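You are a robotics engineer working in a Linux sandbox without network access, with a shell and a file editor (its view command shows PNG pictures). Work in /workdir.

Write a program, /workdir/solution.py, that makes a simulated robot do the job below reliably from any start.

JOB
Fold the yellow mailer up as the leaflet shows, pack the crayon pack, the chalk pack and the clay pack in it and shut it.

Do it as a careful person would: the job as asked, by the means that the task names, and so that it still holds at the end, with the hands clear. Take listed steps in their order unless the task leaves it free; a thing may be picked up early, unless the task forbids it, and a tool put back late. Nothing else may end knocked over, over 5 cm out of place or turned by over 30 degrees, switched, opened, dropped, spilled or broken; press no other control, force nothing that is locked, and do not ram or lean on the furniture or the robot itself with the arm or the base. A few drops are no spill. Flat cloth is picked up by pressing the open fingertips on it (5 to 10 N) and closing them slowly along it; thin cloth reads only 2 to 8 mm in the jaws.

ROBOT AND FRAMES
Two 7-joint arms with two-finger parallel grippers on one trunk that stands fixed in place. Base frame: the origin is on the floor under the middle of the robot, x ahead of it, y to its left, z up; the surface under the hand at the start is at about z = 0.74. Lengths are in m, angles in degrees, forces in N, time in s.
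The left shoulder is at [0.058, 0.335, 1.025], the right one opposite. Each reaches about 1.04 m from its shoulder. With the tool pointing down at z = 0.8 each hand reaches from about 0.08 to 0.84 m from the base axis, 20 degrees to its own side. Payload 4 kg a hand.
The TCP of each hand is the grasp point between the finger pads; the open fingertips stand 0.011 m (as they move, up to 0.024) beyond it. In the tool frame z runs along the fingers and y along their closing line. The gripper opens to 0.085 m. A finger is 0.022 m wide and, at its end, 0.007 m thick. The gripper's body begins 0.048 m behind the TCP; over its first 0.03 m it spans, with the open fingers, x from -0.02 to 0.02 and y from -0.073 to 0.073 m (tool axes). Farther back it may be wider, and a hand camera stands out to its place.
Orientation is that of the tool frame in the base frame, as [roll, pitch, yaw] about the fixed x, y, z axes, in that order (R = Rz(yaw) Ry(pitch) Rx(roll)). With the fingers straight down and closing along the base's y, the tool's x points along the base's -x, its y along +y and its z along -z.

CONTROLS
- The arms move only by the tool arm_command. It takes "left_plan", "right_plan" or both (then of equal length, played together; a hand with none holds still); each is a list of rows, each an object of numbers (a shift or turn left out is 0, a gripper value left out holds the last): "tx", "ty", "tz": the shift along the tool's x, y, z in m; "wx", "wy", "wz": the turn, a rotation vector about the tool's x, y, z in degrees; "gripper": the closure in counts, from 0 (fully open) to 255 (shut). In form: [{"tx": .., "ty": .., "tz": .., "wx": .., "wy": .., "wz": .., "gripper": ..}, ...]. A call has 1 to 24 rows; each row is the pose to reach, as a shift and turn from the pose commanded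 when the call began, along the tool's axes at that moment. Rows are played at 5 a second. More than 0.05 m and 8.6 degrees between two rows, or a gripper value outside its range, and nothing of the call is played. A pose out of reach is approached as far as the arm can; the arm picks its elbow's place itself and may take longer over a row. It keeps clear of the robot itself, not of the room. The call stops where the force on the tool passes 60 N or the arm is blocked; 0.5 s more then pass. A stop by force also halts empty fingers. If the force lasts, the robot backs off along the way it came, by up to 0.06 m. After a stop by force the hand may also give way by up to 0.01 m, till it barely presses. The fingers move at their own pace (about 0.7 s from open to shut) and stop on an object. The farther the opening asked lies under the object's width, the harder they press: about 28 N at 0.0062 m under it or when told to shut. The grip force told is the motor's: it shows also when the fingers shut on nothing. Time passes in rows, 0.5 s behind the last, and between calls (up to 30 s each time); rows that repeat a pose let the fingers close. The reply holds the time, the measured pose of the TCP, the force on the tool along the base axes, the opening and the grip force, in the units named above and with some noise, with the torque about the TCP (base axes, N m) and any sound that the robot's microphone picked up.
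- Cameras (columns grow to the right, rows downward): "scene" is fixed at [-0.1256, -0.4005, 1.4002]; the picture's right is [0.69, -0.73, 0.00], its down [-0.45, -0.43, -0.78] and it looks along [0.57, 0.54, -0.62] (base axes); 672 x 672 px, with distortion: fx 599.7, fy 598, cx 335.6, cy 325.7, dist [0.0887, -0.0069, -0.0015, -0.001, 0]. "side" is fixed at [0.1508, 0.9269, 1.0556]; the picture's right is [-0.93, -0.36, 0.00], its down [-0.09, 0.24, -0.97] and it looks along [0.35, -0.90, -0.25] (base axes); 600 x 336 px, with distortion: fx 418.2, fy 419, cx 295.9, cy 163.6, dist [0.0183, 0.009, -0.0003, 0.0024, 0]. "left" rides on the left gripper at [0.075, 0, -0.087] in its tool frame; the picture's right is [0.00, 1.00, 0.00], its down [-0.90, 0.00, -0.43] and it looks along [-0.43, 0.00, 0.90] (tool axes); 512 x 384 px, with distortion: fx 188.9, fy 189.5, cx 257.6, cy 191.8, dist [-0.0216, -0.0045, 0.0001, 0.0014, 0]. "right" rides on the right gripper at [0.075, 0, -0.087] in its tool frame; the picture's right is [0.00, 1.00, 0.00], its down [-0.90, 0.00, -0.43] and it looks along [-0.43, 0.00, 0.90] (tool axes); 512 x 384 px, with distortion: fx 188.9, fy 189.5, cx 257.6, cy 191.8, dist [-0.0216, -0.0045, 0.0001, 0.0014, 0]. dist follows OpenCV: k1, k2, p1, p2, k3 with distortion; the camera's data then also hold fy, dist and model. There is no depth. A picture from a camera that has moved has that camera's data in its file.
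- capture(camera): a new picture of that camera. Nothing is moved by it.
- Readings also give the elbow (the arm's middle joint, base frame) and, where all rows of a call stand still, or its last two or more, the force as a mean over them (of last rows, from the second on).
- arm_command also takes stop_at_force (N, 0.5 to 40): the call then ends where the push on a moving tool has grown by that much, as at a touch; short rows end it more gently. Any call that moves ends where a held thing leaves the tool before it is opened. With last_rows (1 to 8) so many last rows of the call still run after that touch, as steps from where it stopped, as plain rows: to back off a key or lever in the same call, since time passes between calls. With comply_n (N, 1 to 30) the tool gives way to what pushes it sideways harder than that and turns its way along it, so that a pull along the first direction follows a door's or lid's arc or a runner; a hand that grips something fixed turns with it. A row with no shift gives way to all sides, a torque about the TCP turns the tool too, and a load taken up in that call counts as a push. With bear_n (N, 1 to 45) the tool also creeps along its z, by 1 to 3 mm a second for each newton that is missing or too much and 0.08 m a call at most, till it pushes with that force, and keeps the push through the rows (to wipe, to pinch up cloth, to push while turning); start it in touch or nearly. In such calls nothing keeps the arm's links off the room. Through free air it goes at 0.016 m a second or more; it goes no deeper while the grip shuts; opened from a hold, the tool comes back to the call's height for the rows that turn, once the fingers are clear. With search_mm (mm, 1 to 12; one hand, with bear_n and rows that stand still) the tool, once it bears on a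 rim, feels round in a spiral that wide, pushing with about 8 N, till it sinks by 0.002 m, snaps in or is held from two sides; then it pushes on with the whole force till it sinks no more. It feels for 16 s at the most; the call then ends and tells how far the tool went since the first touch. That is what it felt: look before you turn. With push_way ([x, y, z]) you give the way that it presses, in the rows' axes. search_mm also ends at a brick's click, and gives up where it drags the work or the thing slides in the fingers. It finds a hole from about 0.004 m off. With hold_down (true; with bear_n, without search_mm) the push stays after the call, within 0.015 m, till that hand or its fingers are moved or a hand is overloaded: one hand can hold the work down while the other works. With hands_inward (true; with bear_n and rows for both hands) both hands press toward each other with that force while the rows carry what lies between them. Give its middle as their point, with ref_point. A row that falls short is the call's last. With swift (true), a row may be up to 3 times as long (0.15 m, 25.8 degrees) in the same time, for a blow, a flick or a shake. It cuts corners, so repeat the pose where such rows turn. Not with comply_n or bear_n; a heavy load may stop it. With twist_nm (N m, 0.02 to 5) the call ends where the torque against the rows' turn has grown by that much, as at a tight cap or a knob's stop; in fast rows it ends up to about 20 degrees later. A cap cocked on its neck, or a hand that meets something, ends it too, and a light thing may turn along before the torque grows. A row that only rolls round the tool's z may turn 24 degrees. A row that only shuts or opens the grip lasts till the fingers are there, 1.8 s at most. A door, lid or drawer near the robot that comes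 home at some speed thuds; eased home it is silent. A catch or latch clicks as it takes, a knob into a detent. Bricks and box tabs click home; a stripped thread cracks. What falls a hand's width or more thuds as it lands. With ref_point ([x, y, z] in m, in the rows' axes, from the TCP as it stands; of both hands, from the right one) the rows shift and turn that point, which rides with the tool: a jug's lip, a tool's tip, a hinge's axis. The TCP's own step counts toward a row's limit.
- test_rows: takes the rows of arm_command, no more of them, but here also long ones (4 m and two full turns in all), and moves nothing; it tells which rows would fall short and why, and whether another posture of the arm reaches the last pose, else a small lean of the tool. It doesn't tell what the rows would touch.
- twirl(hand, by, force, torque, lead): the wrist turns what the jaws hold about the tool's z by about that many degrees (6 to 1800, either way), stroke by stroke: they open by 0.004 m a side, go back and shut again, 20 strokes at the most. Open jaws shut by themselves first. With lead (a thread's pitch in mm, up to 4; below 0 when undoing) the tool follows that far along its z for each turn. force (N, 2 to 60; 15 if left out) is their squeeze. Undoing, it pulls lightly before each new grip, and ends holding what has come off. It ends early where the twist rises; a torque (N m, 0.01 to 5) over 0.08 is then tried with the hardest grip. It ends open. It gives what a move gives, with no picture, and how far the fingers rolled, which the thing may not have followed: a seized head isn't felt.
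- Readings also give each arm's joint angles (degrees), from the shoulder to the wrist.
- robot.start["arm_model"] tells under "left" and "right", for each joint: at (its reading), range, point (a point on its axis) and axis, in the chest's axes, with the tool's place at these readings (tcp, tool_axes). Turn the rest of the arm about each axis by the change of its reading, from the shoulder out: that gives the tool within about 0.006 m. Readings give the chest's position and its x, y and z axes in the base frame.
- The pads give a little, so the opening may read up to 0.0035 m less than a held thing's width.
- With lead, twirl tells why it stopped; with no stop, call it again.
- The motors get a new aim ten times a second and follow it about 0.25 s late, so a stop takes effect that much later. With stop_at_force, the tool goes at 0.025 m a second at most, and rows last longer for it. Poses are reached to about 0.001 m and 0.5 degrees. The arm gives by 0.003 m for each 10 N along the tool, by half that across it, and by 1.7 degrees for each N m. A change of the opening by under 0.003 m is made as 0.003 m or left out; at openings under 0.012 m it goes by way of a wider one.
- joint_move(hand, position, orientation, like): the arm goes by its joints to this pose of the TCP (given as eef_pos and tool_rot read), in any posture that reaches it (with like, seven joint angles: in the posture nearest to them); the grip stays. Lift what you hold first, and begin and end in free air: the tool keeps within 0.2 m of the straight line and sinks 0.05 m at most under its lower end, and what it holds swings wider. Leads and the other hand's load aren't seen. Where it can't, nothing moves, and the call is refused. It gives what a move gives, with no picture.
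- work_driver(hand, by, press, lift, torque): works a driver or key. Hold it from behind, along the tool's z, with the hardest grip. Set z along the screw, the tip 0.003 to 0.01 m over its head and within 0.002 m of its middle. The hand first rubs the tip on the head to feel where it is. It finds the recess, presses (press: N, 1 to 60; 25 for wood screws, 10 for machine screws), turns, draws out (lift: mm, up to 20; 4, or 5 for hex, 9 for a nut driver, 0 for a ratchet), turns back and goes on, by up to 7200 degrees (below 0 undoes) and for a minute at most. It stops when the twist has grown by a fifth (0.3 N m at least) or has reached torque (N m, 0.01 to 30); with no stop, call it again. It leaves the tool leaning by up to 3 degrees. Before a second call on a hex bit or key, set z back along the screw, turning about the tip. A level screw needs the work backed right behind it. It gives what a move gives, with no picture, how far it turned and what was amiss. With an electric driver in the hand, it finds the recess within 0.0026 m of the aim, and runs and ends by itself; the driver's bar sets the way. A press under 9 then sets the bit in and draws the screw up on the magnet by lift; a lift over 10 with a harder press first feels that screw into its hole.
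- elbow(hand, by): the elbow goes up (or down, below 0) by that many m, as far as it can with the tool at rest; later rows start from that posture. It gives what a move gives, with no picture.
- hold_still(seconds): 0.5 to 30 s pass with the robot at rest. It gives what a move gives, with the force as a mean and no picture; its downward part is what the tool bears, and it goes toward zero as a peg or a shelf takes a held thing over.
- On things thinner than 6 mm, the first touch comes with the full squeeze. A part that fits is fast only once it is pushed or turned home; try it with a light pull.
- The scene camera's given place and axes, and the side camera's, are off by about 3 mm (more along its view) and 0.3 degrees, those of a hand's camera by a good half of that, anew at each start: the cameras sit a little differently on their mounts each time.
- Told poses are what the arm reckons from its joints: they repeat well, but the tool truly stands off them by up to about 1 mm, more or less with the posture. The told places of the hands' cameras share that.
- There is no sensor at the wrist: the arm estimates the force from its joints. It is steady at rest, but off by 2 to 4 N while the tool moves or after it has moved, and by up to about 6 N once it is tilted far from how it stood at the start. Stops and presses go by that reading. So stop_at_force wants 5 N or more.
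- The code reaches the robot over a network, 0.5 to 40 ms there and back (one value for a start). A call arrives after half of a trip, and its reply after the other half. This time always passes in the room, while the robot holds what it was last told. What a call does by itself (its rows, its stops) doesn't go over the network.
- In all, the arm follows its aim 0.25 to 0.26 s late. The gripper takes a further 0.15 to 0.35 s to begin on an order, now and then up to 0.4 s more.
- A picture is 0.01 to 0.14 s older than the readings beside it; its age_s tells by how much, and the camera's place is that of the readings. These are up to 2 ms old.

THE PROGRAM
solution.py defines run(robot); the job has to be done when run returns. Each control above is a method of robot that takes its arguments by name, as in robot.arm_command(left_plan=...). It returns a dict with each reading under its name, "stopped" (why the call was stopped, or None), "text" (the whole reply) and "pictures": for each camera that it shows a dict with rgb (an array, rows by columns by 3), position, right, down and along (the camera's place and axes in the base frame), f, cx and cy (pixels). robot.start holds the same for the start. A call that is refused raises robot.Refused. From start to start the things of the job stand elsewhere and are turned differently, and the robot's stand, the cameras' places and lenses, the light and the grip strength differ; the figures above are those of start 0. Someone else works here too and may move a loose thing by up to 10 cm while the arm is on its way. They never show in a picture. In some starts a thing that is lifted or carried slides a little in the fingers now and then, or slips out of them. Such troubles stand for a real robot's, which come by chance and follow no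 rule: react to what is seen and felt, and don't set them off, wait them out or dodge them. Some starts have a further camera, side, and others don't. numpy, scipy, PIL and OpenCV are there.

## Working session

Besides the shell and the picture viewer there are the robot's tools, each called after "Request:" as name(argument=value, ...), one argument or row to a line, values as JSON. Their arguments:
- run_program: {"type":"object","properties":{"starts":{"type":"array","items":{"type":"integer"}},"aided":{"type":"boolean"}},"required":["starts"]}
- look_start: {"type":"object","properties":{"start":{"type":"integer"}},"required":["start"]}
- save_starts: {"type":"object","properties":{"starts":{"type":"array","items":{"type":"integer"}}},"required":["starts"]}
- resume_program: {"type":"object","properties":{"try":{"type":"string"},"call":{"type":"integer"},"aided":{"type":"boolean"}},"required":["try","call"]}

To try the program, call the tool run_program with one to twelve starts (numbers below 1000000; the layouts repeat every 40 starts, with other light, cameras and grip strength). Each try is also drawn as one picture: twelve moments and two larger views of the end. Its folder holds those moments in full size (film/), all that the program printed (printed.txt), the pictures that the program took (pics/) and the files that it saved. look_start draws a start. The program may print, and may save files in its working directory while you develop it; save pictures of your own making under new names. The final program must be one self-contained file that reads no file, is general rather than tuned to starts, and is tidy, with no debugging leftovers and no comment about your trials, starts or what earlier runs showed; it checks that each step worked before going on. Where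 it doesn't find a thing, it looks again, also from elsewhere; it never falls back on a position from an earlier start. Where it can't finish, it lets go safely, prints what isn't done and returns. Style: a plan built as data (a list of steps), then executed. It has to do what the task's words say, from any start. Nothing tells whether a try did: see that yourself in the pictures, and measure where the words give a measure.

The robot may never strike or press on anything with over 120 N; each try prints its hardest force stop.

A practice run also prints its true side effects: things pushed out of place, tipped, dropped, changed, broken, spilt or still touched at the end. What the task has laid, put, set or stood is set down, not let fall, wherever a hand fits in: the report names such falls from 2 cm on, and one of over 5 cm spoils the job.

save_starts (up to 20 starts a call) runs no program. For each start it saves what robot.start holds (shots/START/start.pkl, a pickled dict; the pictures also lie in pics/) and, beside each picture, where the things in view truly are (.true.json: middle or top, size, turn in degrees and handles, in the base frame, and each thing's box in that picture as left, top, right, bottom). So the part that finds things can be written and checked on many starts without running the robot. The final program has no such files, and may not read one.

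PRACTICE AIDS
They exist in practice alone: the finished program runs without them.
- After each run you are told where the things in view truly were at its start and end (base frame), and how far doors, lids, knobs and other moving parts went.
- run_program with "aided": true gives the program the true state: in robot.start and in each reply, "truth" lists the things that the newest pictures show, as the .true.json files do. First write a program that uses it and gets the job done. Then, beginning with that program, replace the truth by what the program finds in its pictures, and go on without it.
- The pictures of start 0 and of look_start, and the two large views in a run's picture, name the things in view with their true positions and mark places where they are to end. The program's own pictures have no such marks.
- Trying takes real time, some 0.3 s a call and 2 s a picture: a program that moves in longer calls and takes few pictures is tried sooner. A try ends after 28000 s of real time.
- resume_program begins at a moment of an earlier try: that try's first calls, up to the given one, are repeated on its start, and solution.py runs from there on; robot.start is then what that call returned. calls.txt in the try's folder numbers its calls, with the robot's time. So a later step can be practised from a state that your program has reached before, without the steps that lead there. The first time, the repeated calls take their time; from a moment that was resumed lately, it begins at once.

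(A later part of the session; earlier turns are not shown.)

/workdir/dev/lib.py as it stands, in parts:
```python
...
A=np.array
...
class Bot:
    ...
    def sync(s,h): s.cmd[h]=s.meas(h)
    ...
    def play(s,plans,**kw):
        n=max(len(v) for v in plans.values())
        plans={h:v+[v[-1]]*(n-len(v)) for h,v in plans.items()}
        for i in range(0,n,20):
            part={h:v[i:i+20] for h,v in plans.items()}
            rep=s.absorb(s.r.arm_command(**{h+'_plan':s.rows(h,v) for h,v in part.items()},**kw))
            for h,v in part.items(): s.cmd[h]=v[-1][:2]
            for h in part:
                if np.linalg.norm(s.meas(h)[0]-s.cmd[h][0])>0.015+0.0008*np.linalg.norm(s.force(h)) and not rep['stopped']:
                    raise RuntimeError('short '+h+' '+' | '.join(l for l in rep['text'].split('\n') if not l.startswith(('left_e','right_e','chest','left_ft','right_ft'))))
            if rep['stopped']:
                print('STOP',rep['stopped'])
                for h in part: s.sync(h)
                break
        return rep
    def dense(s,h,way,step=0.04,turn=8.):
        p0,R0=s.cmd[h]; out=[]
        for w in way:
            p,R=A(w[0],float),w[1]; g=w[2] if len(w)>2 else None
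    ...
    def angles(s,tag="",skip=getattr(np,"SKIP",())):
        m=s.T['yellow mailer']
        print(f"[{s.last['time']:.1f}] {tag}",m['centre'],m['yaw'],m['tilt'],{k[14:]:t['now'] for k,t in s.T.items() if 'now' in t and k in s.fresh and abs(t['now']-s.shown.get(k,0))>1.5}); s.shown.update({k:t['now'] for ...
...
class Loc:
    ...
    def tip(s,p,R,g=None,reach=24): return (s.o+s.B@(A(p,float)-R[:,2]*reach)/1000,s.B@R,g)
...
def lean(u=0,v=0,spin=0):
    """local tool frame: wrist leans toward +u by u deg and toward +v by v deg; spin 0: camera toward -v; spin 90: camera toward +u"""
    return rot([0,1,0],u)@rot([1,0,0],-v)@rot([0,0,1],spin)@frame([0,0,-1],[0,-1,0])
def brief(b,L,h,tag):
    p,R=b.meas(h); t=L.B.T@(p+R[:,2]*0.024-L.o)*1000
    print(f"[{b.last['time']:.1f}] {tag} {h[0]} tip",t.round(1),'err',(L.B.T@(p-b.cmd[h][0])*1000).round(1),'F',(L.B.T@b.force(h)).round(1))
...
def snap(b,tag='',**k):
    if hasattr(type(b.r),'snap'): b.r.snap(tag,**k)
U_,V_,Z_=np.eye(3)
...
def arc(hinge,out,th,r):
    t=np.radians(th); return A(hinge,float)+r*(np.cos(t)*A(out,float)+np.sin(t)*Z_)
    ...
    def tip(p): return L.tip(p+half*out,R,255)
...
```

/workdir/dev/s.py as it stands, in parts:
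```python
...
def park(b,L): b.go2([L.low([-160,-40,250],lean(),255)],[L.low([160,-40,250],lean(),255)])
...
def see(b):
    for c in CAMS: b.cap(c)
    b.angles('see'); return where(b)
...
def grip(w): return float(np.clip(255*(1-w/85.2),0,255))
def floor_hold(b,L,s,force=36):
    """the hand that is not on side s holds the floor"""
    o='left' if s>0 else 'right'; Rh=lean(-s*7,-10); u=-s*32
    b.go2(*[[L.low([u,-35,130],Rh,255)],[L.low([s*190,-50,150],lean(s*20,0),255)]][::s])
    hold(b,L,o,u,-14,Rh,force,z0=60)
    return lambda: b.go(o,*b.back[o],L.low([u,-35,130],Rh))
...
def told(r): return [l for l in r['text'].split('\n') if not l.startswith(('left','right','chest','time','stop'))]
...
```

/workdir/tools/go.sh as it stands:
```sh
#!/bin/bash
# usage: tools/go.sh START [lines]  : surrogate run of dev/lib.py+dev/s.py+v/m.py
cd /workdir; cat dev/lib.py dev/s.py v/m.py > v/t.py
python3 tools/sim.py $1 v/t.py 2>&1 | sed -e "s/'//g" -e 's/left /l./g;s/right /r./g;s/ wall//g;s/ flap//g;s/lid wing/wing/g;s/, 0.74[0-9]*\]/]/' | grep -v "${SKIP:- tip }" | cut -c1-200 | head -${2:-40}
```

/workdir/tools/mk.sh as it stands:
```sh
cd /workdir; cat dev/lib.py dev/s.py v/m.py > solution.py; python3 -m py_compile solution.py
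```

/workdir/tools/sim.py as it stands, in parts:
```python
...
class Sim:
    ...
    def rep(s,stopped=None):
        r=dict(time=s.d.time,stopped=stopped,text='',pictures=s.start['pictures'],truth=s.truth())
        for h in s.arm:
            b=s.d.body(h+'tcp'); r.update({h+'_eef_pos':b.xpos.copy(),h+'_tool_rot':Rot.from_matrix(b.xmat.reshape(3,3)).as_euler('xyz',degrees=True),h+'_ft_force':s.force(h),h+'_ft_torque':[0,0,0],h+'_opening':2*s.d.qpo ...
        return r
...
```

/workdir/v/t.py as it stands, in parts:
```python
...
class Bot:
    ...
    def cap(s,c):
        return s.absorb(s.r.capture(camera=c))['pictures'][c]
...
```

Request:
resume_program(
  try="029_start34",
  call=186,
  aided=true,
)

```text
start 34: the program ran to its end; ended at 286 s after 23 calls; force stops 0; side effects: kit box left front ear is still touched; kit box left back ear is still touched; picture: runs/034_start34/film.png
truly, at the start (base frame, m): yellow mailer middle [0.352, 0.158, 0.741], turned -92.0 degrees; crayon pack middle [0.34, -0.212, 0.753], turned -85.0 degrees; yellow mailer inside top [0.356, 0.158, 0.743], turned -92.0 degrees; chalk pack middle [0.42, -0.211, 0.753], turned -94.0 degrees; clay pack middle [0.5, -0.21, 0.753], turned -86.0 degrees; yellow mailer lid middle [0.507, 0.152, 0.741], turned to -0.0 degrees (shut 90.0, open 0.0); yellow mailer tuck flap middle [0.58, 0.149, 0.741], turned to -0.0 degrees (shut 90.0, open 0.0); yellow mailer left lid wing middle [0.511, 0.255, 0.741], turned to 0.0 degrees (shut 90.0, open 0.0); yellow mailer back wall middle [0.43, 0.155, 0.741], turned to -0.0 degrees (shut 90.0, open 0.0); yellow mailer right lid wing middle [0.503, 0.049, 0.741], turned to 0.0 degrees (shut 90.0, open 0.0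); yellow mailer left back ear middle [0.433, 0.266, 0.741], turned to 0.0 degrees (shut 90.0, open 0.0); art goods tray middle [0.42, -0.211, 0.747], turned -89.0 degrees; mailer leaflet middle [0.758, 0.158, 0.873], turned -86.0 degrees; yellow mailer right back ear middle [0.425, 0.044, 0.741], turned to 0.0 degrees (shut 90.0, open 0.0); green plug middle [0.527, -0.377, 0.746], turned -90.0 degrees; yellow mailer left outer wall middle [0.356, 0.281, 0.741], turned to -0.0 degrees (shut 90.0, open 0.0)
truly, at the end (base frame, m): yellow mailer middle [0.427, 0.221, 0.741], turned -95.0 degrees; crayon pack middle [0.34, -0.212, 0.753], turned -85.0 degrees; yellow mailer inside top [0.431, 0.221, 0.743], turned -95.0 degrees; chalk pack middle [0.42, -0.211, 0.753], turned -94.0 degrees; clay pack middle [0.5, -0.21, 0.753], turned -86.0 degrees; yellow mailer left back ear middle [0.465, 0.308, 0.772], turned to 90.8 degrees (shut 90.0, open 0.0); yellow mailer left front ear middle [0.402, 0.314, 0.773], turned to 89.9 degrees (shut 90.0, open 0.0); yellow mailer left outer wall middle [0.438, 0.344, 0.742], turned to 0.1 degrees (shut 90.0, open 0.0); yellow mailer right inner wall middle [0.416, 0.104, 0.82], turned to 23.7 degrees (shut 90.0, open 0.0); yellow mailer left wall top middle [0.441, 0.377, 0.742], turned to 0.7 degrees (shut 90.0, open 0.0); yellow mailer right wall top middle [0.415, 0.091, 0.791], turned to 41.8 degrees (shut 90.0, open 0.0); yellow mailer left lid wing middle [0.495, 0.319, 0.847], turned to 0.1 degrees (shut 90.0, open 0.0); yellow mailer right lid wing middle [0.476, 0.113, 0.847], turned to 1.5 degrees (shut 90.0, open 0.0); yellow mailer left inner wall middle [0.444, 0.407, 0.751], turned to 18.2 degrees (shut 90.0,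 open 0.0); yellow mailer back wall middle [0.479, 0.217, 0.771], turned to 84.2 degrees (shut 90.0, open 0.0); yellow mailer front wall middle [0.373, 0.226, 0.77], turned to 80.0 degrees (shut 90.0, open 0.0)
truly, parts that move: yellow mailer lid turns from 90 (shut) to 0 (open) degrees: -0 at the start, -0 to 0.5 on the way, 0.5 at the end; yellow mailer tuck flap turns from 90 (shut) to 0 (open) degrees: -0 at the start, -0 to 19.3 on the way, 19.3 at the end; yellow mailer left lid wing turns from 90 (shut) to 0 (open) degrees: 0 at the start, 0 to 0.1 on the way, 0.1 at the end; yellow mailer back wall turns from 90 (shut) to 0 (open) degrees: -0 at the start, -0 to 84.2 on the way, 84.2 at the end; yellow mailer right lid wing turns from 90 (shut) to 0 (open) degrees: 0 at the start, 0 to 1.5 on the way, 1.5 at the end; yellow mailer left back ear turns from 90 (shut) to 0 (open) degrees: 0 at the start, 0 to 91.2 on the way, 90.8 at the end; yellow mailer right back ear turns from 90 (shut) to 0 (open) degrees: 0 at the start, 0 to 109.7 on the way, 106.6 at the end; yellow mailer left outer wall turns from 90 (shut) to 0 (open) degrees: -0 at the start, -0 to 0.1 on the way, 0.1 at the end
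[258.9] see [0.428, 0.22, 0.741] -95.0 0 {'front wall': 74.6, 'left front ear': 90.8, 'left back ear': 90.3, 'back wall': 76.5, 'right front ear': 89.0, 'right back ear': 88.7}
[267.4] pinched [0.427, 0.221, 0.742] -95.0 0 {'left front ear': 88.8, 'right inner wall': 18.4, 'left inner wall': 18.2}
0.0032
[268.5] 8 l tip [-89.9   2.1  19.8] err [0.1 0.5 9.9] F [-2.5 -5.6 24.3]
[268.5]  [0.427, 0.221, 0.741] -95.0 0 {}
[269.4] 2 l tip [-89.4   2.2  18.8] err [ 0.7  0.3 14.9] F [-1.9 -7.3 35.4]
[269.4]  [0.427, 0.221, 0.741] -95.0 0 {}
[270.6] -7.1000000000000005 l tip [-89.8   4.1  13.2] err [ 0.4  2.5 18.4] F [-3.  -5.4 42.7]
[270.6]  [0.427, 0.221, 0.741] -95.0 0 {'front wall': 79.8, 'back wall': 82.3}
[275.0] in r tip [173.2 -12.1  19.1] err [ 0.7 -0.   0.3] F [3.5 0.7 1.7]
[275.0]  [0.427, 0.221, 0.741] -95.0 0 {'right inner wall': 50.4, 'right wall top': 14.1, 'right outer wall': 6.1}
[277.0] 45 r tip [136.  -12.7  64.3] err [ 0.2 -0.6  1. ] F [2.2 0.1 2.4]
[277.0]  [0.427, 0.221, 0.741] -95.0 0 {'right inner wall': 40.6, 'right wall top': 9.8, 'right outer wall': 51.9}
[278.7] 90 r tip [ 80.1 -11.3  75.6] err [1.  0.8 0.4] F [ 1.7 -0.9  1. ]
[278.7]  [0.427, 0.221, 0.741] -95.0 0 {'right front ear': 100.8, 'right back ear': 108.5, 'right inner wall': 42.5, 'right wall top': 13.8, 'right outer wall': 92.0}
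[279.8] 68 r tip [ 75.4 -11.5  70.7] err [-0.6  0.5  2.7] F [ 2.4 -0.4  6.5]
[279.8]  [0.427, 0.221, 0.741] -95.0 0 {'right inner wall': 45.8, 'right wall top': 32.0}
[280.8] 62 r tip [ 73.1 -11.6  65.5] err [-0.9  0.4  3.5] F [-0.4  2.7  5.5]
[280.8]  [0.427, 0.221, 0.741] -95.0 0 {'right front ear': 98.7, 'right back ear': 106.0, 'right inner wall': 42.6, 'right wall top': 55.2}
[281.7] 56 r tip [ 72.1 -11.8  60.6] err [-0.9  0.2  4.6] F [ 1.9  0.8 10.5]
[281.7]  [0.427, 0.221, 0.741] -95.0 0 {'right inner wall': 38.7, 'right wall top': 77.8}
[282.6] 51 r tip [ 71.9 -11.8  60.4] err [-1.1  0.2  9.4] F [ 2.6  0.9 16.8]
[282.6]  [0.427, 0.221, 0.741] -95.0 0 {'right wall top': 79.5}
[283.6] 46 r tip [ 71.8 -11.9  60.2] err [-1.1  0.1 14.2] F [ 5.3 -0.  25.2]
[283.6]  [0.427, 0.221, 0.741] -95.0 0 {'right inner wall': 36.0}
[286.1] released [0.427, 0.221, 0.741] -95.0 0 {'back wall': 84.2, 'right inner wall': 23.7, 'right wall top': 41.8}
[286.1] see [0.427, 0.221, 0.741] -95.0 0 {}
```

```bash
cd /workdir; tail -3 runs/034_start34/calls.txt; python3 - <<'E'
s=open('dev/lib.py').read()
s=s.replace("""                for h in part: s.sync(h)
                break
""","""                for h in part: s.sync(h)
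                if 'held thing' in rep['stopped']:
                    k=i+int(rep['stopped'].split('row ')[1].split()[0])-1
                    return s.play({h:v[k:] for h,v in plans.items()},**kw)
                break
""")
open('dev/lib.py','w').write(s)
E
cat > v/m.py <<'E'
CAMS=('scene','right')
SIM=dict(box=(0.428,0.22,-95),fold={'front wall':85,'back wall':85,'ear':90,'tuck flap':20,'right inner wall':24,'right wall top':42,'right outer wall':47})
def run(robot):
    b=Bot(robot); L=see(b); s=1; h='right'; v=-12
    if hasattr(type(robot),'snap'): park(b,L); floor_hold(b,L,1)
    V=dict(views=((-90,2),),span=240,at=(s*100,0,10),hide=('front wall',))
    def pose(th,r,lam,w,back=0,gap=1.4):
        R=lean(s*lam,-6); t=np.radians(lam); p=arc([s*93.4,v,1.4],s*U_,th,r)+arc([0,0,0],s*U_,th-90,gap)
        return L.tip(p+w/2*A([-s*np.cos(t),0,np.sin(t)])-back*R[:,2],R,grip(w),-33+np.sqrt(57.5**2-(w/2-5.7)**2))
    def go(*way,tag='',step=0.012):
        r=b.go(h,*way,step=step); brief(b,L,h,tag); b.angles(); snap(b,tag,**V); print(round(b.last[h+'_opening'],4),*told(r))
    b.go(h,pose(30,58,55,48,60)); go(pose(30,56,55,48),tag=30)
    go(pose(50,52,48,48),pose(70,48,40,46),tag=70)
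    go(pose(88,42,30,40),tag=88)
    go(pose(90,38,20,32),tag=32,step=0.008)
    go(pose(90,35,10,24),tag=24,step=0.008)
    go(pose(90,32,3,17),tag=17,step=0.008)
    go(*[pose(90,30,0,13)]*3,tag=13)
    go(*[pose(90,27,0,10)]*3,tag=10)
    p=pose(90,24,0,9); go(*[(p[0],p[1],255)]*4,tag='shut')
    for r in (16,8): p=pose(90,r,0,9); go((p[0],p[1],255),tag=r,step=0.003)
    p=pose(90,22,0,9); go((p[0],p[1],255),step=0.004); go(*[(p[0],p[1],grip(30))]*3,tag='open'); see(b)
E
tools/go.sh 34 40; tools/mk.sh
```

```text
207 286.1 s arm_command
208 286.1 s capture
209 286.2 s capture
[0.2] see [0.428, 0.22] -95.0 0.0 {front: 85.0, back: 85.0, tuck: 20.0, r.front ear: 90.0, r.back ear: 90.0, r.outer: 47.0, r.wall top: 42.0, r.inner: 24.0, l.front ear: 90.0, l.back ear: 90.0}
[8.4]  [0.4279, 0.2202] -95.0 0.0 {back: 92.1, r.outer: 52.9, r.wall top: 54.4, r.inner: 31.3}
0.0481 
[9.5]  [0.4278, 0.2203] -95.1 0.0 {r.outer: 69.9, r.wall top: 57.4, r.inner: 34.1}
0.0461 
[10.2]  [0.4274, 0.2201] -95.3 0.1 {r.outer: 86.9, r.wall top: 61.2, r.inner: 36.4}
0.0402 
[10.9]  [0.4266, 0.2199] -95.7 0.0 {r.outer: 89.2, r.wall top: 75.7, r.inner: 45.1}
0.0323 
[11.6]  [0.4255, 0.2196] -96.5 0.0 {r.wall top: 85.7, r.inner: 58.6}
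0.0245 
   ## call 13 [] {r:block>tuck: 8.4}
[12.1]  [0.4251, 0.2195] -96.7 0.0 {r.inner: 77.5}
0.0174 
   ## call 14 [] {r:block>tuck: 16.7}
[13.0]  [0.4263, 0.2201] -96.0 0.0 {r.wall top: 87.5, r.inner: 85.3}
0.0135 
   ## CLICK right
[13.9]  [0.4252, 0.2197] -96.6 0.0 {r.wall top: 89.9, r.inner: 89.7}
0.0102 
[15.0]  [0.425, 0.2192] -96.7 0.0 {back: 90.5}
0.0094 
[15.9]  [0.4248, 0.2191] -96.8 0.0 {front: 86.6, r.wall top: 93.1, r.inner: 87.1}
0.0094 
[16.8]  [0.4248, 0.2191] -96.8 0.0 {}
0.0094 
[17.9]  [0.426, 0.2197] -96.0 0.2 {r.wall top: 90.0, r.inner: 90.2}
0.0092 
[18.8]  [0.426, 0.2198] -96.0 0.1 {}
0.03 
[18.8] see [0.426, 0.2198] -96.0 0.1 {}
sim 22 calls 19 s; real 4 hardest 33
```

Request:
resume_program(
  try="034_start34",
  call=207,
  aided=true,
)

```text
start 34: the program ran to its end; ended at 305 s after 18 calls; force stops 0; side effects: kit box left front ear is still touched; kit box left back ear is still touched; kit box right inner is still touched; picture: runs/035_start34/film.png
truly, at the start (base frame, m): yellow mailer middle [0.352, 0.158, 0.741], turned -92.0 degrees; crayon pack middle [0.34, -0.212, 0.753], turned -85.0 degrees; yellow mailer inside top [0.356, 0.158, 0.743], turned -92.0 degrees; chalk pack middle [0.42, -0.211, 0.753], turned -94.0 degrees; clay pack middle [0.5, -0.21, 0.753], turned -86.0 degrees; yellow mailer lid middle [0.507, 0.152, 0.741], turned to -0.0 degrees (shut 90.0, open 0.0); yellow mailer tuck flap middle [0.58, 0.149, 0.741], turned to -0.0 degrees (shut 90.0, open 0.0); yellow mailer left lid wing middle [0.511, 0.255, 0.741], turned to 0.0 degrees (shut 90.0, open 0.0); yellow mailer back wall middle [0.43, 0.155, 0.741], turned to -0.0 degrees (shut 90.0, open 0.0); yellow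 mailer right lid wing middle [0.503, 0.049, 0.741], turned to 0.0 degrees (shut 90.0, open 0.0); yellow mailer left back ear middle [0.433, 0.266, 0.741], turned to 0.0 degrees (shut 90.0, open 0.0); art goods tray middle [0.42, -0.211, 0.747], turned -89.0 degrees; mailer leaflet middle [0.758, 0.158, 0.873], turned -86.0 degrees; yellow mailer right back ear middle [0.425, 0.044, 0.741], turned to 0.0 degrees (shut 90.0, open 0.0); green plug middle [0.527, -0.377, 0.746], turned -90.0 degrees; yellow mailer left outer wall middle [0.356, 0.281, 0.741], turned to -0.0 degrees (shut 90.0, open 0.0)
truly, at the end (base frame, m): yellow mailer middle [0.427, 0.221, 0.741], turned -95.0 degrees; crayon pack middle [0.34, -0.212, 0.753], turned -85.0 degrees; yellow mailer inside top [0.431, 0.221, 0.743], turned -95.0 degrees; chalk pack middle [0.42, -0.211, 0.753], turned -94.0 degrees; clay pack middle [0.5, -0.21, 0.753], turned -86.0 degrees; yellow mailer right wall top middle [0.419, 0.13, 0.802], turned to 65.5 degrees (shut 90.0, open 0.0); yellow mailer right inner wall middle [0.42, 0.144, 0.777], turned to 92.6 degrees (shut 90.0, open 0.0); yellow mailer left back ear middle [0.465, 0.308, 0.771], turned to 90.6 degrees (shut 90.0, open 0.0); yellow mailer right outer wall middle [0.418, 0.128, 0.771], turned to 88.5 degrees (shut 90.0, open 0.0); yellow mailer right front ear middle [0.386, 0.134, 0.773], turned to 89.0 degrees (shut 90.0, open 0.0); yellow mailer left front ear middle [0.402, 0.314, 0.773], turned to 89.6 degrees (shut 90.0, open 0.0); yellow mailer left outer wall middle [0.438, 0.344, 0.742], turned to 0.8 degrees (shut 90.0, open 0.0); yellow mailer right back ear middle [0.449, 0.129, 0.771], turned to 89.2 degrees (shut 90.0, open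 0.0); yellow mailer left wall top middle [0.441, 0.376, 0.742], turned to 0.7 degrees (shut 90.0, open 0.0); yellow mailer right lid wing middle [0.474, 0.113, 0.848], turned to 1.5 degrees (shut 90.0, open 0.0); yellow mailer left lid wing middle [0.493, 0.319, 0.847], turned to 0.1 degrees (shut 90.0, open 0.0)
truly, parts that move: yellow mailer lid turns from 90 (shut) to 0 (open) degrees: -0 at the start, -0 to 0.5 on the way, 0.5 at the end; yellow mailer tuck flap turns from 90 (shut) to 0 (open) degrees: -0 at the start, -0 to 19.3 on the way, 19.3 at the end; yellow mailer left lid wing turns from 90 (shut) to 0 (open) degrees: 0 at the start, 0 to 0.1 on the way, 0.1 at the end; yellow mailer back wall turns from 90 (shut) to 0 (open) degrees: -0 at the start, -0 to 84.3 on the way, 84.3 at the end; yellow mailer right lid wing turns from 90 (shut) to 0 (open) degrees: 0 at the start, 0 to 1.5 on the way, 1.5 at the end; yellow mailer left back ear turns from 90 (shut) to 0 (open) degrees: 0 at the start, 0 to 91.2 on the way, 90.6 at the end; yellow mailer right back ear turns from 90 (shut) to 0 (open) degrees: 0 at the start, 0 to 109.7 on the way, 89.2 at the end; yellow mailer left outer wall turns from 90 (shut) to 0 (open) degrees: -0 at the start, -0 to 1.3 on the way, 0.8 at the end
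[286.1] see [0.427, 0.221, 0.741] -95.0 0 {'left back ear': 90.8, 'left front ear': 89.9, 'right inner wall': 23.7, 'right wall top': 41.8, 'left inner wall': 18.2, 'back wall': 84.2, 'front wall': 80.0}
[289.6] 30 r tip [126.6 -11.7  46.1] err [-0.1  0.2 -0.3] F [-2.4 -0.6  1. ]
[289.6]  [0.427, 0.221, 0.741] -95.0 0 {'right inner wall': 28.7, 'right wall top': 57.3, 'right outer wall': 52.9, 'right front ear': 89.1, 'right back ear': 88.8}
0.0483
[290.9] 70 r tip [ 91.8 -12.3  58.9] err [-0.3 -0.4 -0.2] F [-2.5 -0.5  0.9]
[290.9]  [0.427, 0.221, 0.741] -95.0 0 {'right wall top': 55.5, 'right outer wall': 76.3}
0.0451
[291.8] 88 r tip [ 78.3 -12.4  52. ] err [ 0.  -0.4 -0.2] F [ 0.2 -0.3  0.9]
[291.8]  [0.427, 0.221, 0.741] -95.0 0 {'right inner wall': 32.8, 'right wall top': 63.4, 'right outer wall': 86.9}
0.0403
[293.3] 32 r tip [ 79.  -12.4  44.5] err [-0.6 -0.4  0. ] F [0.3 0.3 2. ]
[293.3]  [0.427, 0.221, 0.741] -95.0 0 {'right inner wall': 42.8, 'right wall top': 76.2, 'right outer wall': 89.7, 'right front ear': 90.7}
0.0329
[294.2] 24 r tip [ 83.  -12.   39.5] err [-0.   0.2  0.9] F [ 1.1 -0.2  4. ]
[294.2]  [0.427, 0.221, 0.741] -95.0 0 {'right inner wall': 64.7, 'right wall top': 79.8}
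0.0245
[295.5] 17 r tip [ 86.8 -12.   35. ] err [0.5 0.2 0.8] F [ 1.2 -0.8  2.5]
[295.5]  [0.427, 0.221, 0.741] -95.0 0 {'right inner wall': 83.8}
0.0171
[296.6] 13 r tip [ 87.9 -11.8  33.8] err [-0.4  0.4  1.9] F [ 0.8 -1.5  7.3]
[296.6]  [0.427, 0.221, 0.741] -95.0 0 {'right inner wall': 89.6}
0.015
[297.7] 10 r tip [ 88.  -11.7  33.8] err [-1.6  0.4  4.9] F [ 1.8 -2.4 12.1]
[297.7]  [0.427, 0.221, 0.741] -95.0 0 {'right inner wall': 93.8, 'right wall top': 76.4}
0.0143
[299.1] shut r tip [ 89.7 -11.9  33.6] err [-0.6  0.3  7.7] F [ 3.9 -2.2 16. ]
[299.1]  [0.427, 0.221, 0.741] -95.0 0 {'right inner wall': 111.3, 'right wall top': 68.8}
0.0091
[300.2] 16 r tip [ 89.6 -11.9  33.6] err [-0.7  0.3 15.7] F [ 7.8 -3.3 29.9]
[300.2]  [0.427, 0.221, 0.741] -95.0 0 {}
0.0091
[301.3] 8 r tip [ 89.5 -11.9  33.4] err [-0.8  0.1 23.5] F [12.2 -5.6 43.4]
[301.3]  [0.427, 0.221, 0.741] -95.0 0 {}
0.0091
[302.7]  r tip [ 89.5 -11.8  33.3] err [-0.8  0.1  9.4] F [ 5.  -2.7 20.3]
[302.7]  [0.427, 0.221, 0.741] -95.0 0 {}
0.0091
[305.1] open r tip [ 89.8 -12.   34. ] err [-0.4 -0.  10.1] F [ 0.1 -0.9  1.8]
[305.1]  [0.427, 0.221, 0.741] -95.0 0 {'right inner wall': 92.6, 'right wall top': 65.5, 'right front ear': 89.0}
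0.0301
[305.1] see [0.427, 0.221, 0.741] -95.0 0 {}
```

```bash
cd /workdir; tail -4 runs/035_start34/calls.txt; cat > v/m.py <<'E'
CAMS=('scene','right')
def run(robot):
    b=Bot(robot); L=see(b); s=1; h='right'; v=-12; R=lean(0,-6)
    def pose(z,w,u=90.05): return L.tip([u,v,z],R,grip(w))
    def go(*way,tag='',step=0.012):
        r=b.go(h,*way,step=step); brief(b,L,h,tag); b.angles(); print(round(b.last[h+'_opening'],4),b.last[h+'_gripper_force'],*told(r))
    go(pose(34,34),pose(34,34),pose(16,34,80),tag='deep',step=0.005)
    go(*[pose(17,20,84.8)]*3,tag=20)
    go(*[pose(18,14,87.8)]*3,tag=14)
    go(*[pose(20,9.8)]*5,tag=9.8)
    go(pose(14,9.8),tag='down',step=0.002)
    go(pose(8,9.8),tag='down',step=0.002)
    b.cap('right')
    go(pose(18,9.8),tag='up',step=0.003)
    go(*[pose(18,0)]*4,tag='shut')
    go(pose(2,0),tag='down',step=0.002)
    go(pose(16,0),tag='up',step=0.003)
    go(*[pose(16,24)]*3,tag='open'); see(b)
E
tools/mk.sh
```

```text
222 302.7 s arm_command
223 305.1 s arm_command
224 305.1 s capture
225 305.1 s capture
```

```bash
cd /workdir; cat runs/035_start34/calls.txt | tail -20 | tr '\n' ';'
```

```text
206 283.6 s arm_command;207 286.1 s arm_command;208 286.1 s capture;209 286.2 s capture;210 287.8 s arm_command;211 289.6 s arm_command;212 290.9 s arm_command;213 291.8 s arm_command;214 293.3 s arm_command;215 294.2 s arm_command;216 295.5 s arm_command;217 296.6 s arm_command;218 297.7 s arm_command;219 299.1 s arm_command;220 300.2 s arm_command;221 301.3 s arm_command;222 302.7 s arm_command;223 305.1 s arm_command;224 305.1 s capture;225 305.1 s capture;
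```

Request:
resume_program(
  try="035_start34",
  call=223,
  aided=true,
)

```text
start 34: the program ran to its end; ended at 322 s after 16 calls; force stops 0; side effects: kit box left front ear is still touched; kit box left back ear is still touched; kit box right inner is still touched; picture: runs/036_start34/film.png
truly, at the start (base frame, m): yellow mailer middle [0.352, 0.158, 0.741], turned -92.0 degrees; crayon pack middle [0.34, -0.212, 0.753], turned -85.0 degrees; yellow mailer inside top [0.356, 0.158, 0.743], turned -92.0 degrees; chalk pack middle [0.42, -0.211, 0.753], turned -94.0 degrees; clay pack middle [0.5, -0.21, 0.753], turned -86.0 degrees; yellow mailer lid middle [0.507, 0.152, 0.741], turned to -0.0 degrees (shut 90.0, open 0.0); yellow mailer tuck flap middle [0.58, 0.149, 0.741], turned to -0.0 degrees (shut 90.0, open 0.0); yellow mailer left lid wing middle [0.511, 0.255, 0.741], turned to 0.0 degrees (shut 90.0, open 0.0); yellow mailer back wall middle [0.43, 0.155, 0.741], turned to -0.0 degrees (shut 90.0, open 0.0); yellow mailer right lid wing middle [0.503, 0.049, 0.741], turned to 0.0 degrees (shut 90.0, open 0.0); yellow mailer left back ear middle [0.433, 0.266, 0.741], turned to 0.0 degrees (shut 90.0, open 0.0); art goods tray middle [0.42, -0.211, 0.747], turned -89.0 degrees; mailer leaflet middle [0.758, 0.158, 0.873], turned -86.0 degrees; yellow mailer right back ear middle [0.425, 0.044, 0.741], turned to 0.0 degrees (shut 90.0, open 0.0); green plug middle [0.527, -0.377, 0.746], turned -90.0 degrees; yellow mailer left outer wall middle [0.356, 0.281, 0.741], turned to -0.0 degrees (shut 90.0, open 0.0)
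truly, at the end (base frame, m): yellow mailer middle [0.427, 0.221, 0.741], turned -95.0 degrees; crayon pack middle [0.34, -0.212, 0.753], turned -85.0 degrees; yellow mailer inside top [0.431, 0.221, 0.743], turned -95.0 degrees; chalk pack middle [0.42, -0.211, 0.753], turned -94.0 degrees; clay pack middle [0.5, -0.21, 0.753], turned -86.0 degrees; yellow mailer right outer wall middle [0.418, 0.128, 0.771], turned to 89.4 degrees (shut 90.0, open 0.0); yellow mailer right inner wall middle [0.419, 0.138, 0.775], turned to 105.1 degrees (shut 90.0, open 0.0); yellow mailer right front ear middle [0.386, 0.134, 0.773], turned to 89.3 degrees (shut 90.0, open 0.0); yellow mailer left back ear middle [0.465, 0.308, 0.771], turned to 90.5 degrees (shut 90.0, open 0.0); yellow mailer left front ear middle [0.402, 0.314, 0.773], turned to 89.4 degrees (shut 90.0, open 0.0); yellow mailer right wall top middle [0.419, 0.131, 0.802], turned to 67.4 degrees (shut 90.0, open 0.0); yellow mailer left outer wall middle [0.438, 0.344, 0.742], turned to 0.8 degrees (shut 90.0, open 0.0); yellow mailer left wall top middle [0.441, 0.376, 0.742], turned to 0.7 degrees (shut 90.0, open 0.0); yellow mailer left lid wing middle [0.492, 0.319, 0.848], turned to 0.1 degrees (shut 90.0, open 0.0); yellow mailer front wall middle [0.373, 0.226, 0.77], turned to 79.9 degrees (shut 90.0, open 0.0); yellow mailer left inner wall middle [0.444, 0.407, 0.752], turned to 18.2 degrees (shut 90.0, open 0.0)
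truly, parts that move: yellow mailer lid turns from 90 (shut) to 0 (open) degrees: -0 at the start, -0 to -0 on the way, -0 at the end; yellow mailer tuck flap turns from 90 (shut) to 0 (open) degrees: -0 at the start, -0 to -0 on the way, -0 at the end; yellow mailer left lid wing turns from 90 (shut) to 0 (open) degrees: 0 at the start, 0 to 0.1 on the way, 0.1 at the end; yellow mailer back wall turns from 90 (shut) to 0 (open) degrees: -0 at the start, -0 to 84.3 on the way, 84.3 at the end; yellow mailer right lid wing turns from 90 (shut) to 0 (open) degrees: 0 at the start, 0 to 1.5 on the way, 1.5 at the end; yellow mailer left back ear turns from 90 (shut) to 0 (open) degrees: 0 at the start, 0 to 90.8 on the way, 90.5 at the end; yellow mailer right back ear turns from 90 (shut) to 0 (open) degrees: 0 at the start, 0 to 0 on the way, 0 at the end; yellow mailer left outer wall turns from 90 (shut) to 0 (open) degrees: -0 at the start, -0 to 1.3 on the way, 0.8 at the end
[305.1] see [0.427, 0.221, 0.741] -95.0 0 {'right wall top': 65.5, 'right inner wall': 92.6, 'left back ear': 90.6, 'right outer wall': 88.5, 'right front ear': 89.0, 'left front ear': 89.6, 'left inner wall': 18.2}
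[307.1] deep r tip [ 79.9 -12.7   4.4] err [ -0.2  -0.6 -11.6] F [ 1.6 -1.7  1.5]
[307.1]  [0.427, 0.221, 0.741] -95.0 0 {'front wall': 79.9}
0.0343 0.4
[308.7] 20 r tip [ 84.5 -12.4   6.1] err [ -0.4  -0.3 -10.9] F [ 0.  -1.4  2.1]
[308.7]  [0.427, 0.221, 0.741] -95.0 0 {'right inner wall': 103.5}
0.0203 0.2
[309.9] 14 r tip [ 88.2 -12.    6.9] err [  0.3   0.1 -11.1] F [ 1.3 -0.2  0.5]
[309.9]  [0.427, 0.221, 0.741] -95.0 0 {'right wall top': 68.2, 'right inner wall': 108.4}
0.0129 0.7
[311.4] 9.8 r tip [ 89.9 -12.4   8.7] err [ -0.2  -0.2 -11.3] F [ 1.4 -1.8  1.6]
[311.4]  [0.427, 0.221, 0.742] -95.0 0 {'right inner wall': 111.2}
0.0095 0.4
[312.5] down r tip [ 89.8 -12.2   4.2] err [-0.3 -0.  -9.8] F [ 0.5 -1.3  1.7]
[312.5]  [0.427, 0.221, 0.741] -95.0 0 {}
0.0095 0.4
[313.7] down r tip [ 89.5 -12.2   3.7] err [-0.5 -0.  -4.3] F [ 3.6 -2.6 11.4]
[313.7]  [0.427, 0.221, 0.741] -95.0 0 {}
0.0101 0.5
[315.1] up r tip [ 89.7 -11.5   6.4] err [ -0.5   0.7 -11.6] F [ 0.3 -1.8  1.1]
[315.1]  [0.427, 0.221, 0.742] -95.0 0 {}
0.0095 1.3
[316.8] shut r tip [ 89.7 -11.6   6.6] err [ -0.4   0.6 -11.4] F [ 0.3 -1.6  1.1]
[316.8]  [0.427, 0.221, 0.742] -95.0 0 {}
0.0091 43.1
[318.9] down r tip [ 89.7 -11.6   6.5] err [-0.4  0.6  4.5] F [ 9.3 -4.6 27.7]
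[318.9]  [0.427, 0.221, 0.741] -95.0 0 {}
0.0091 42.9
[320.4] up r tip [ 89.7 -11.6   6.5] err [-0.4  0.6 -9.5] F [ 1.5 -2.1  3.5]
[320.4]  [0.427, 0.221, 0.741] -95.0 0 {}
0.0091 43.2
[322.0] open r tip [ 89.8 -12.4   4.7] err [ -0.3  -0.2 -11.3] F [ 0.2 -2.1  0.9]
[322.0]  [0.427, 0.221, 0.741] -95.0 0 {'right inner wall': 105.1}
0.0241 0.4
[322.0] see [0.427, 0.221, 0.741] -95.0 0 {}
```

```bash
cd /workdir; tail -17 runs/036_start34/calls.txt | tr '\n' ';'; cat > v/m.py <<'E'
CAMS=('scene','right')
def run(robot):
    b=Bot(robot); L=see(b); s=1; h='right'
    def pose(v,z,fw,w=None,u=90.0): return L.tip([u,v,z],lean(0,-fw),None if w is None else grip(w))
    def go(*way,tag='',step=0.012):
        r=b.go(h,*way,step=step); brief(b,L,h,tag); b.angles(); print(round(b.last[h+'_opening'],4),b.last[h+'_gripper_force'],*told(r))
    go(pose(-12,18,6),pose(5,24,22),pose(22,30,38),tag='leant',step=0.006)
    for z in (24,19,14,9,4): go(pose(22,z,38),tag=z,step=0.003)
    b.cap('right')
    go(*[pose(22,4,38,0)]*4,tag='shut')
    go(*[pose(22,4,38,24)]*4,tag='open'); go(pose(22,30,38),step=0.005,tag='up'); see(b)
E
tools/mk.sh
```

```text
223 305.1 s arm_command;224 305.1 s capture;225 305.1 s capture;226 307.1 s arm_command;227 308.7 s arm_command;228 309.9 s arm_command;229 311.4 s arm_command;230 312.5 s arm_command;231 313.7 s arm_command;232 313.7 s capture;233 315.1 s arm_command;234 316.8 s arm_command;235 318.9 s arm_command;236 320.4 s arm_command;237 322.0 s arm_command;238 322.0 s capture;239 322.1 s capture;
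```

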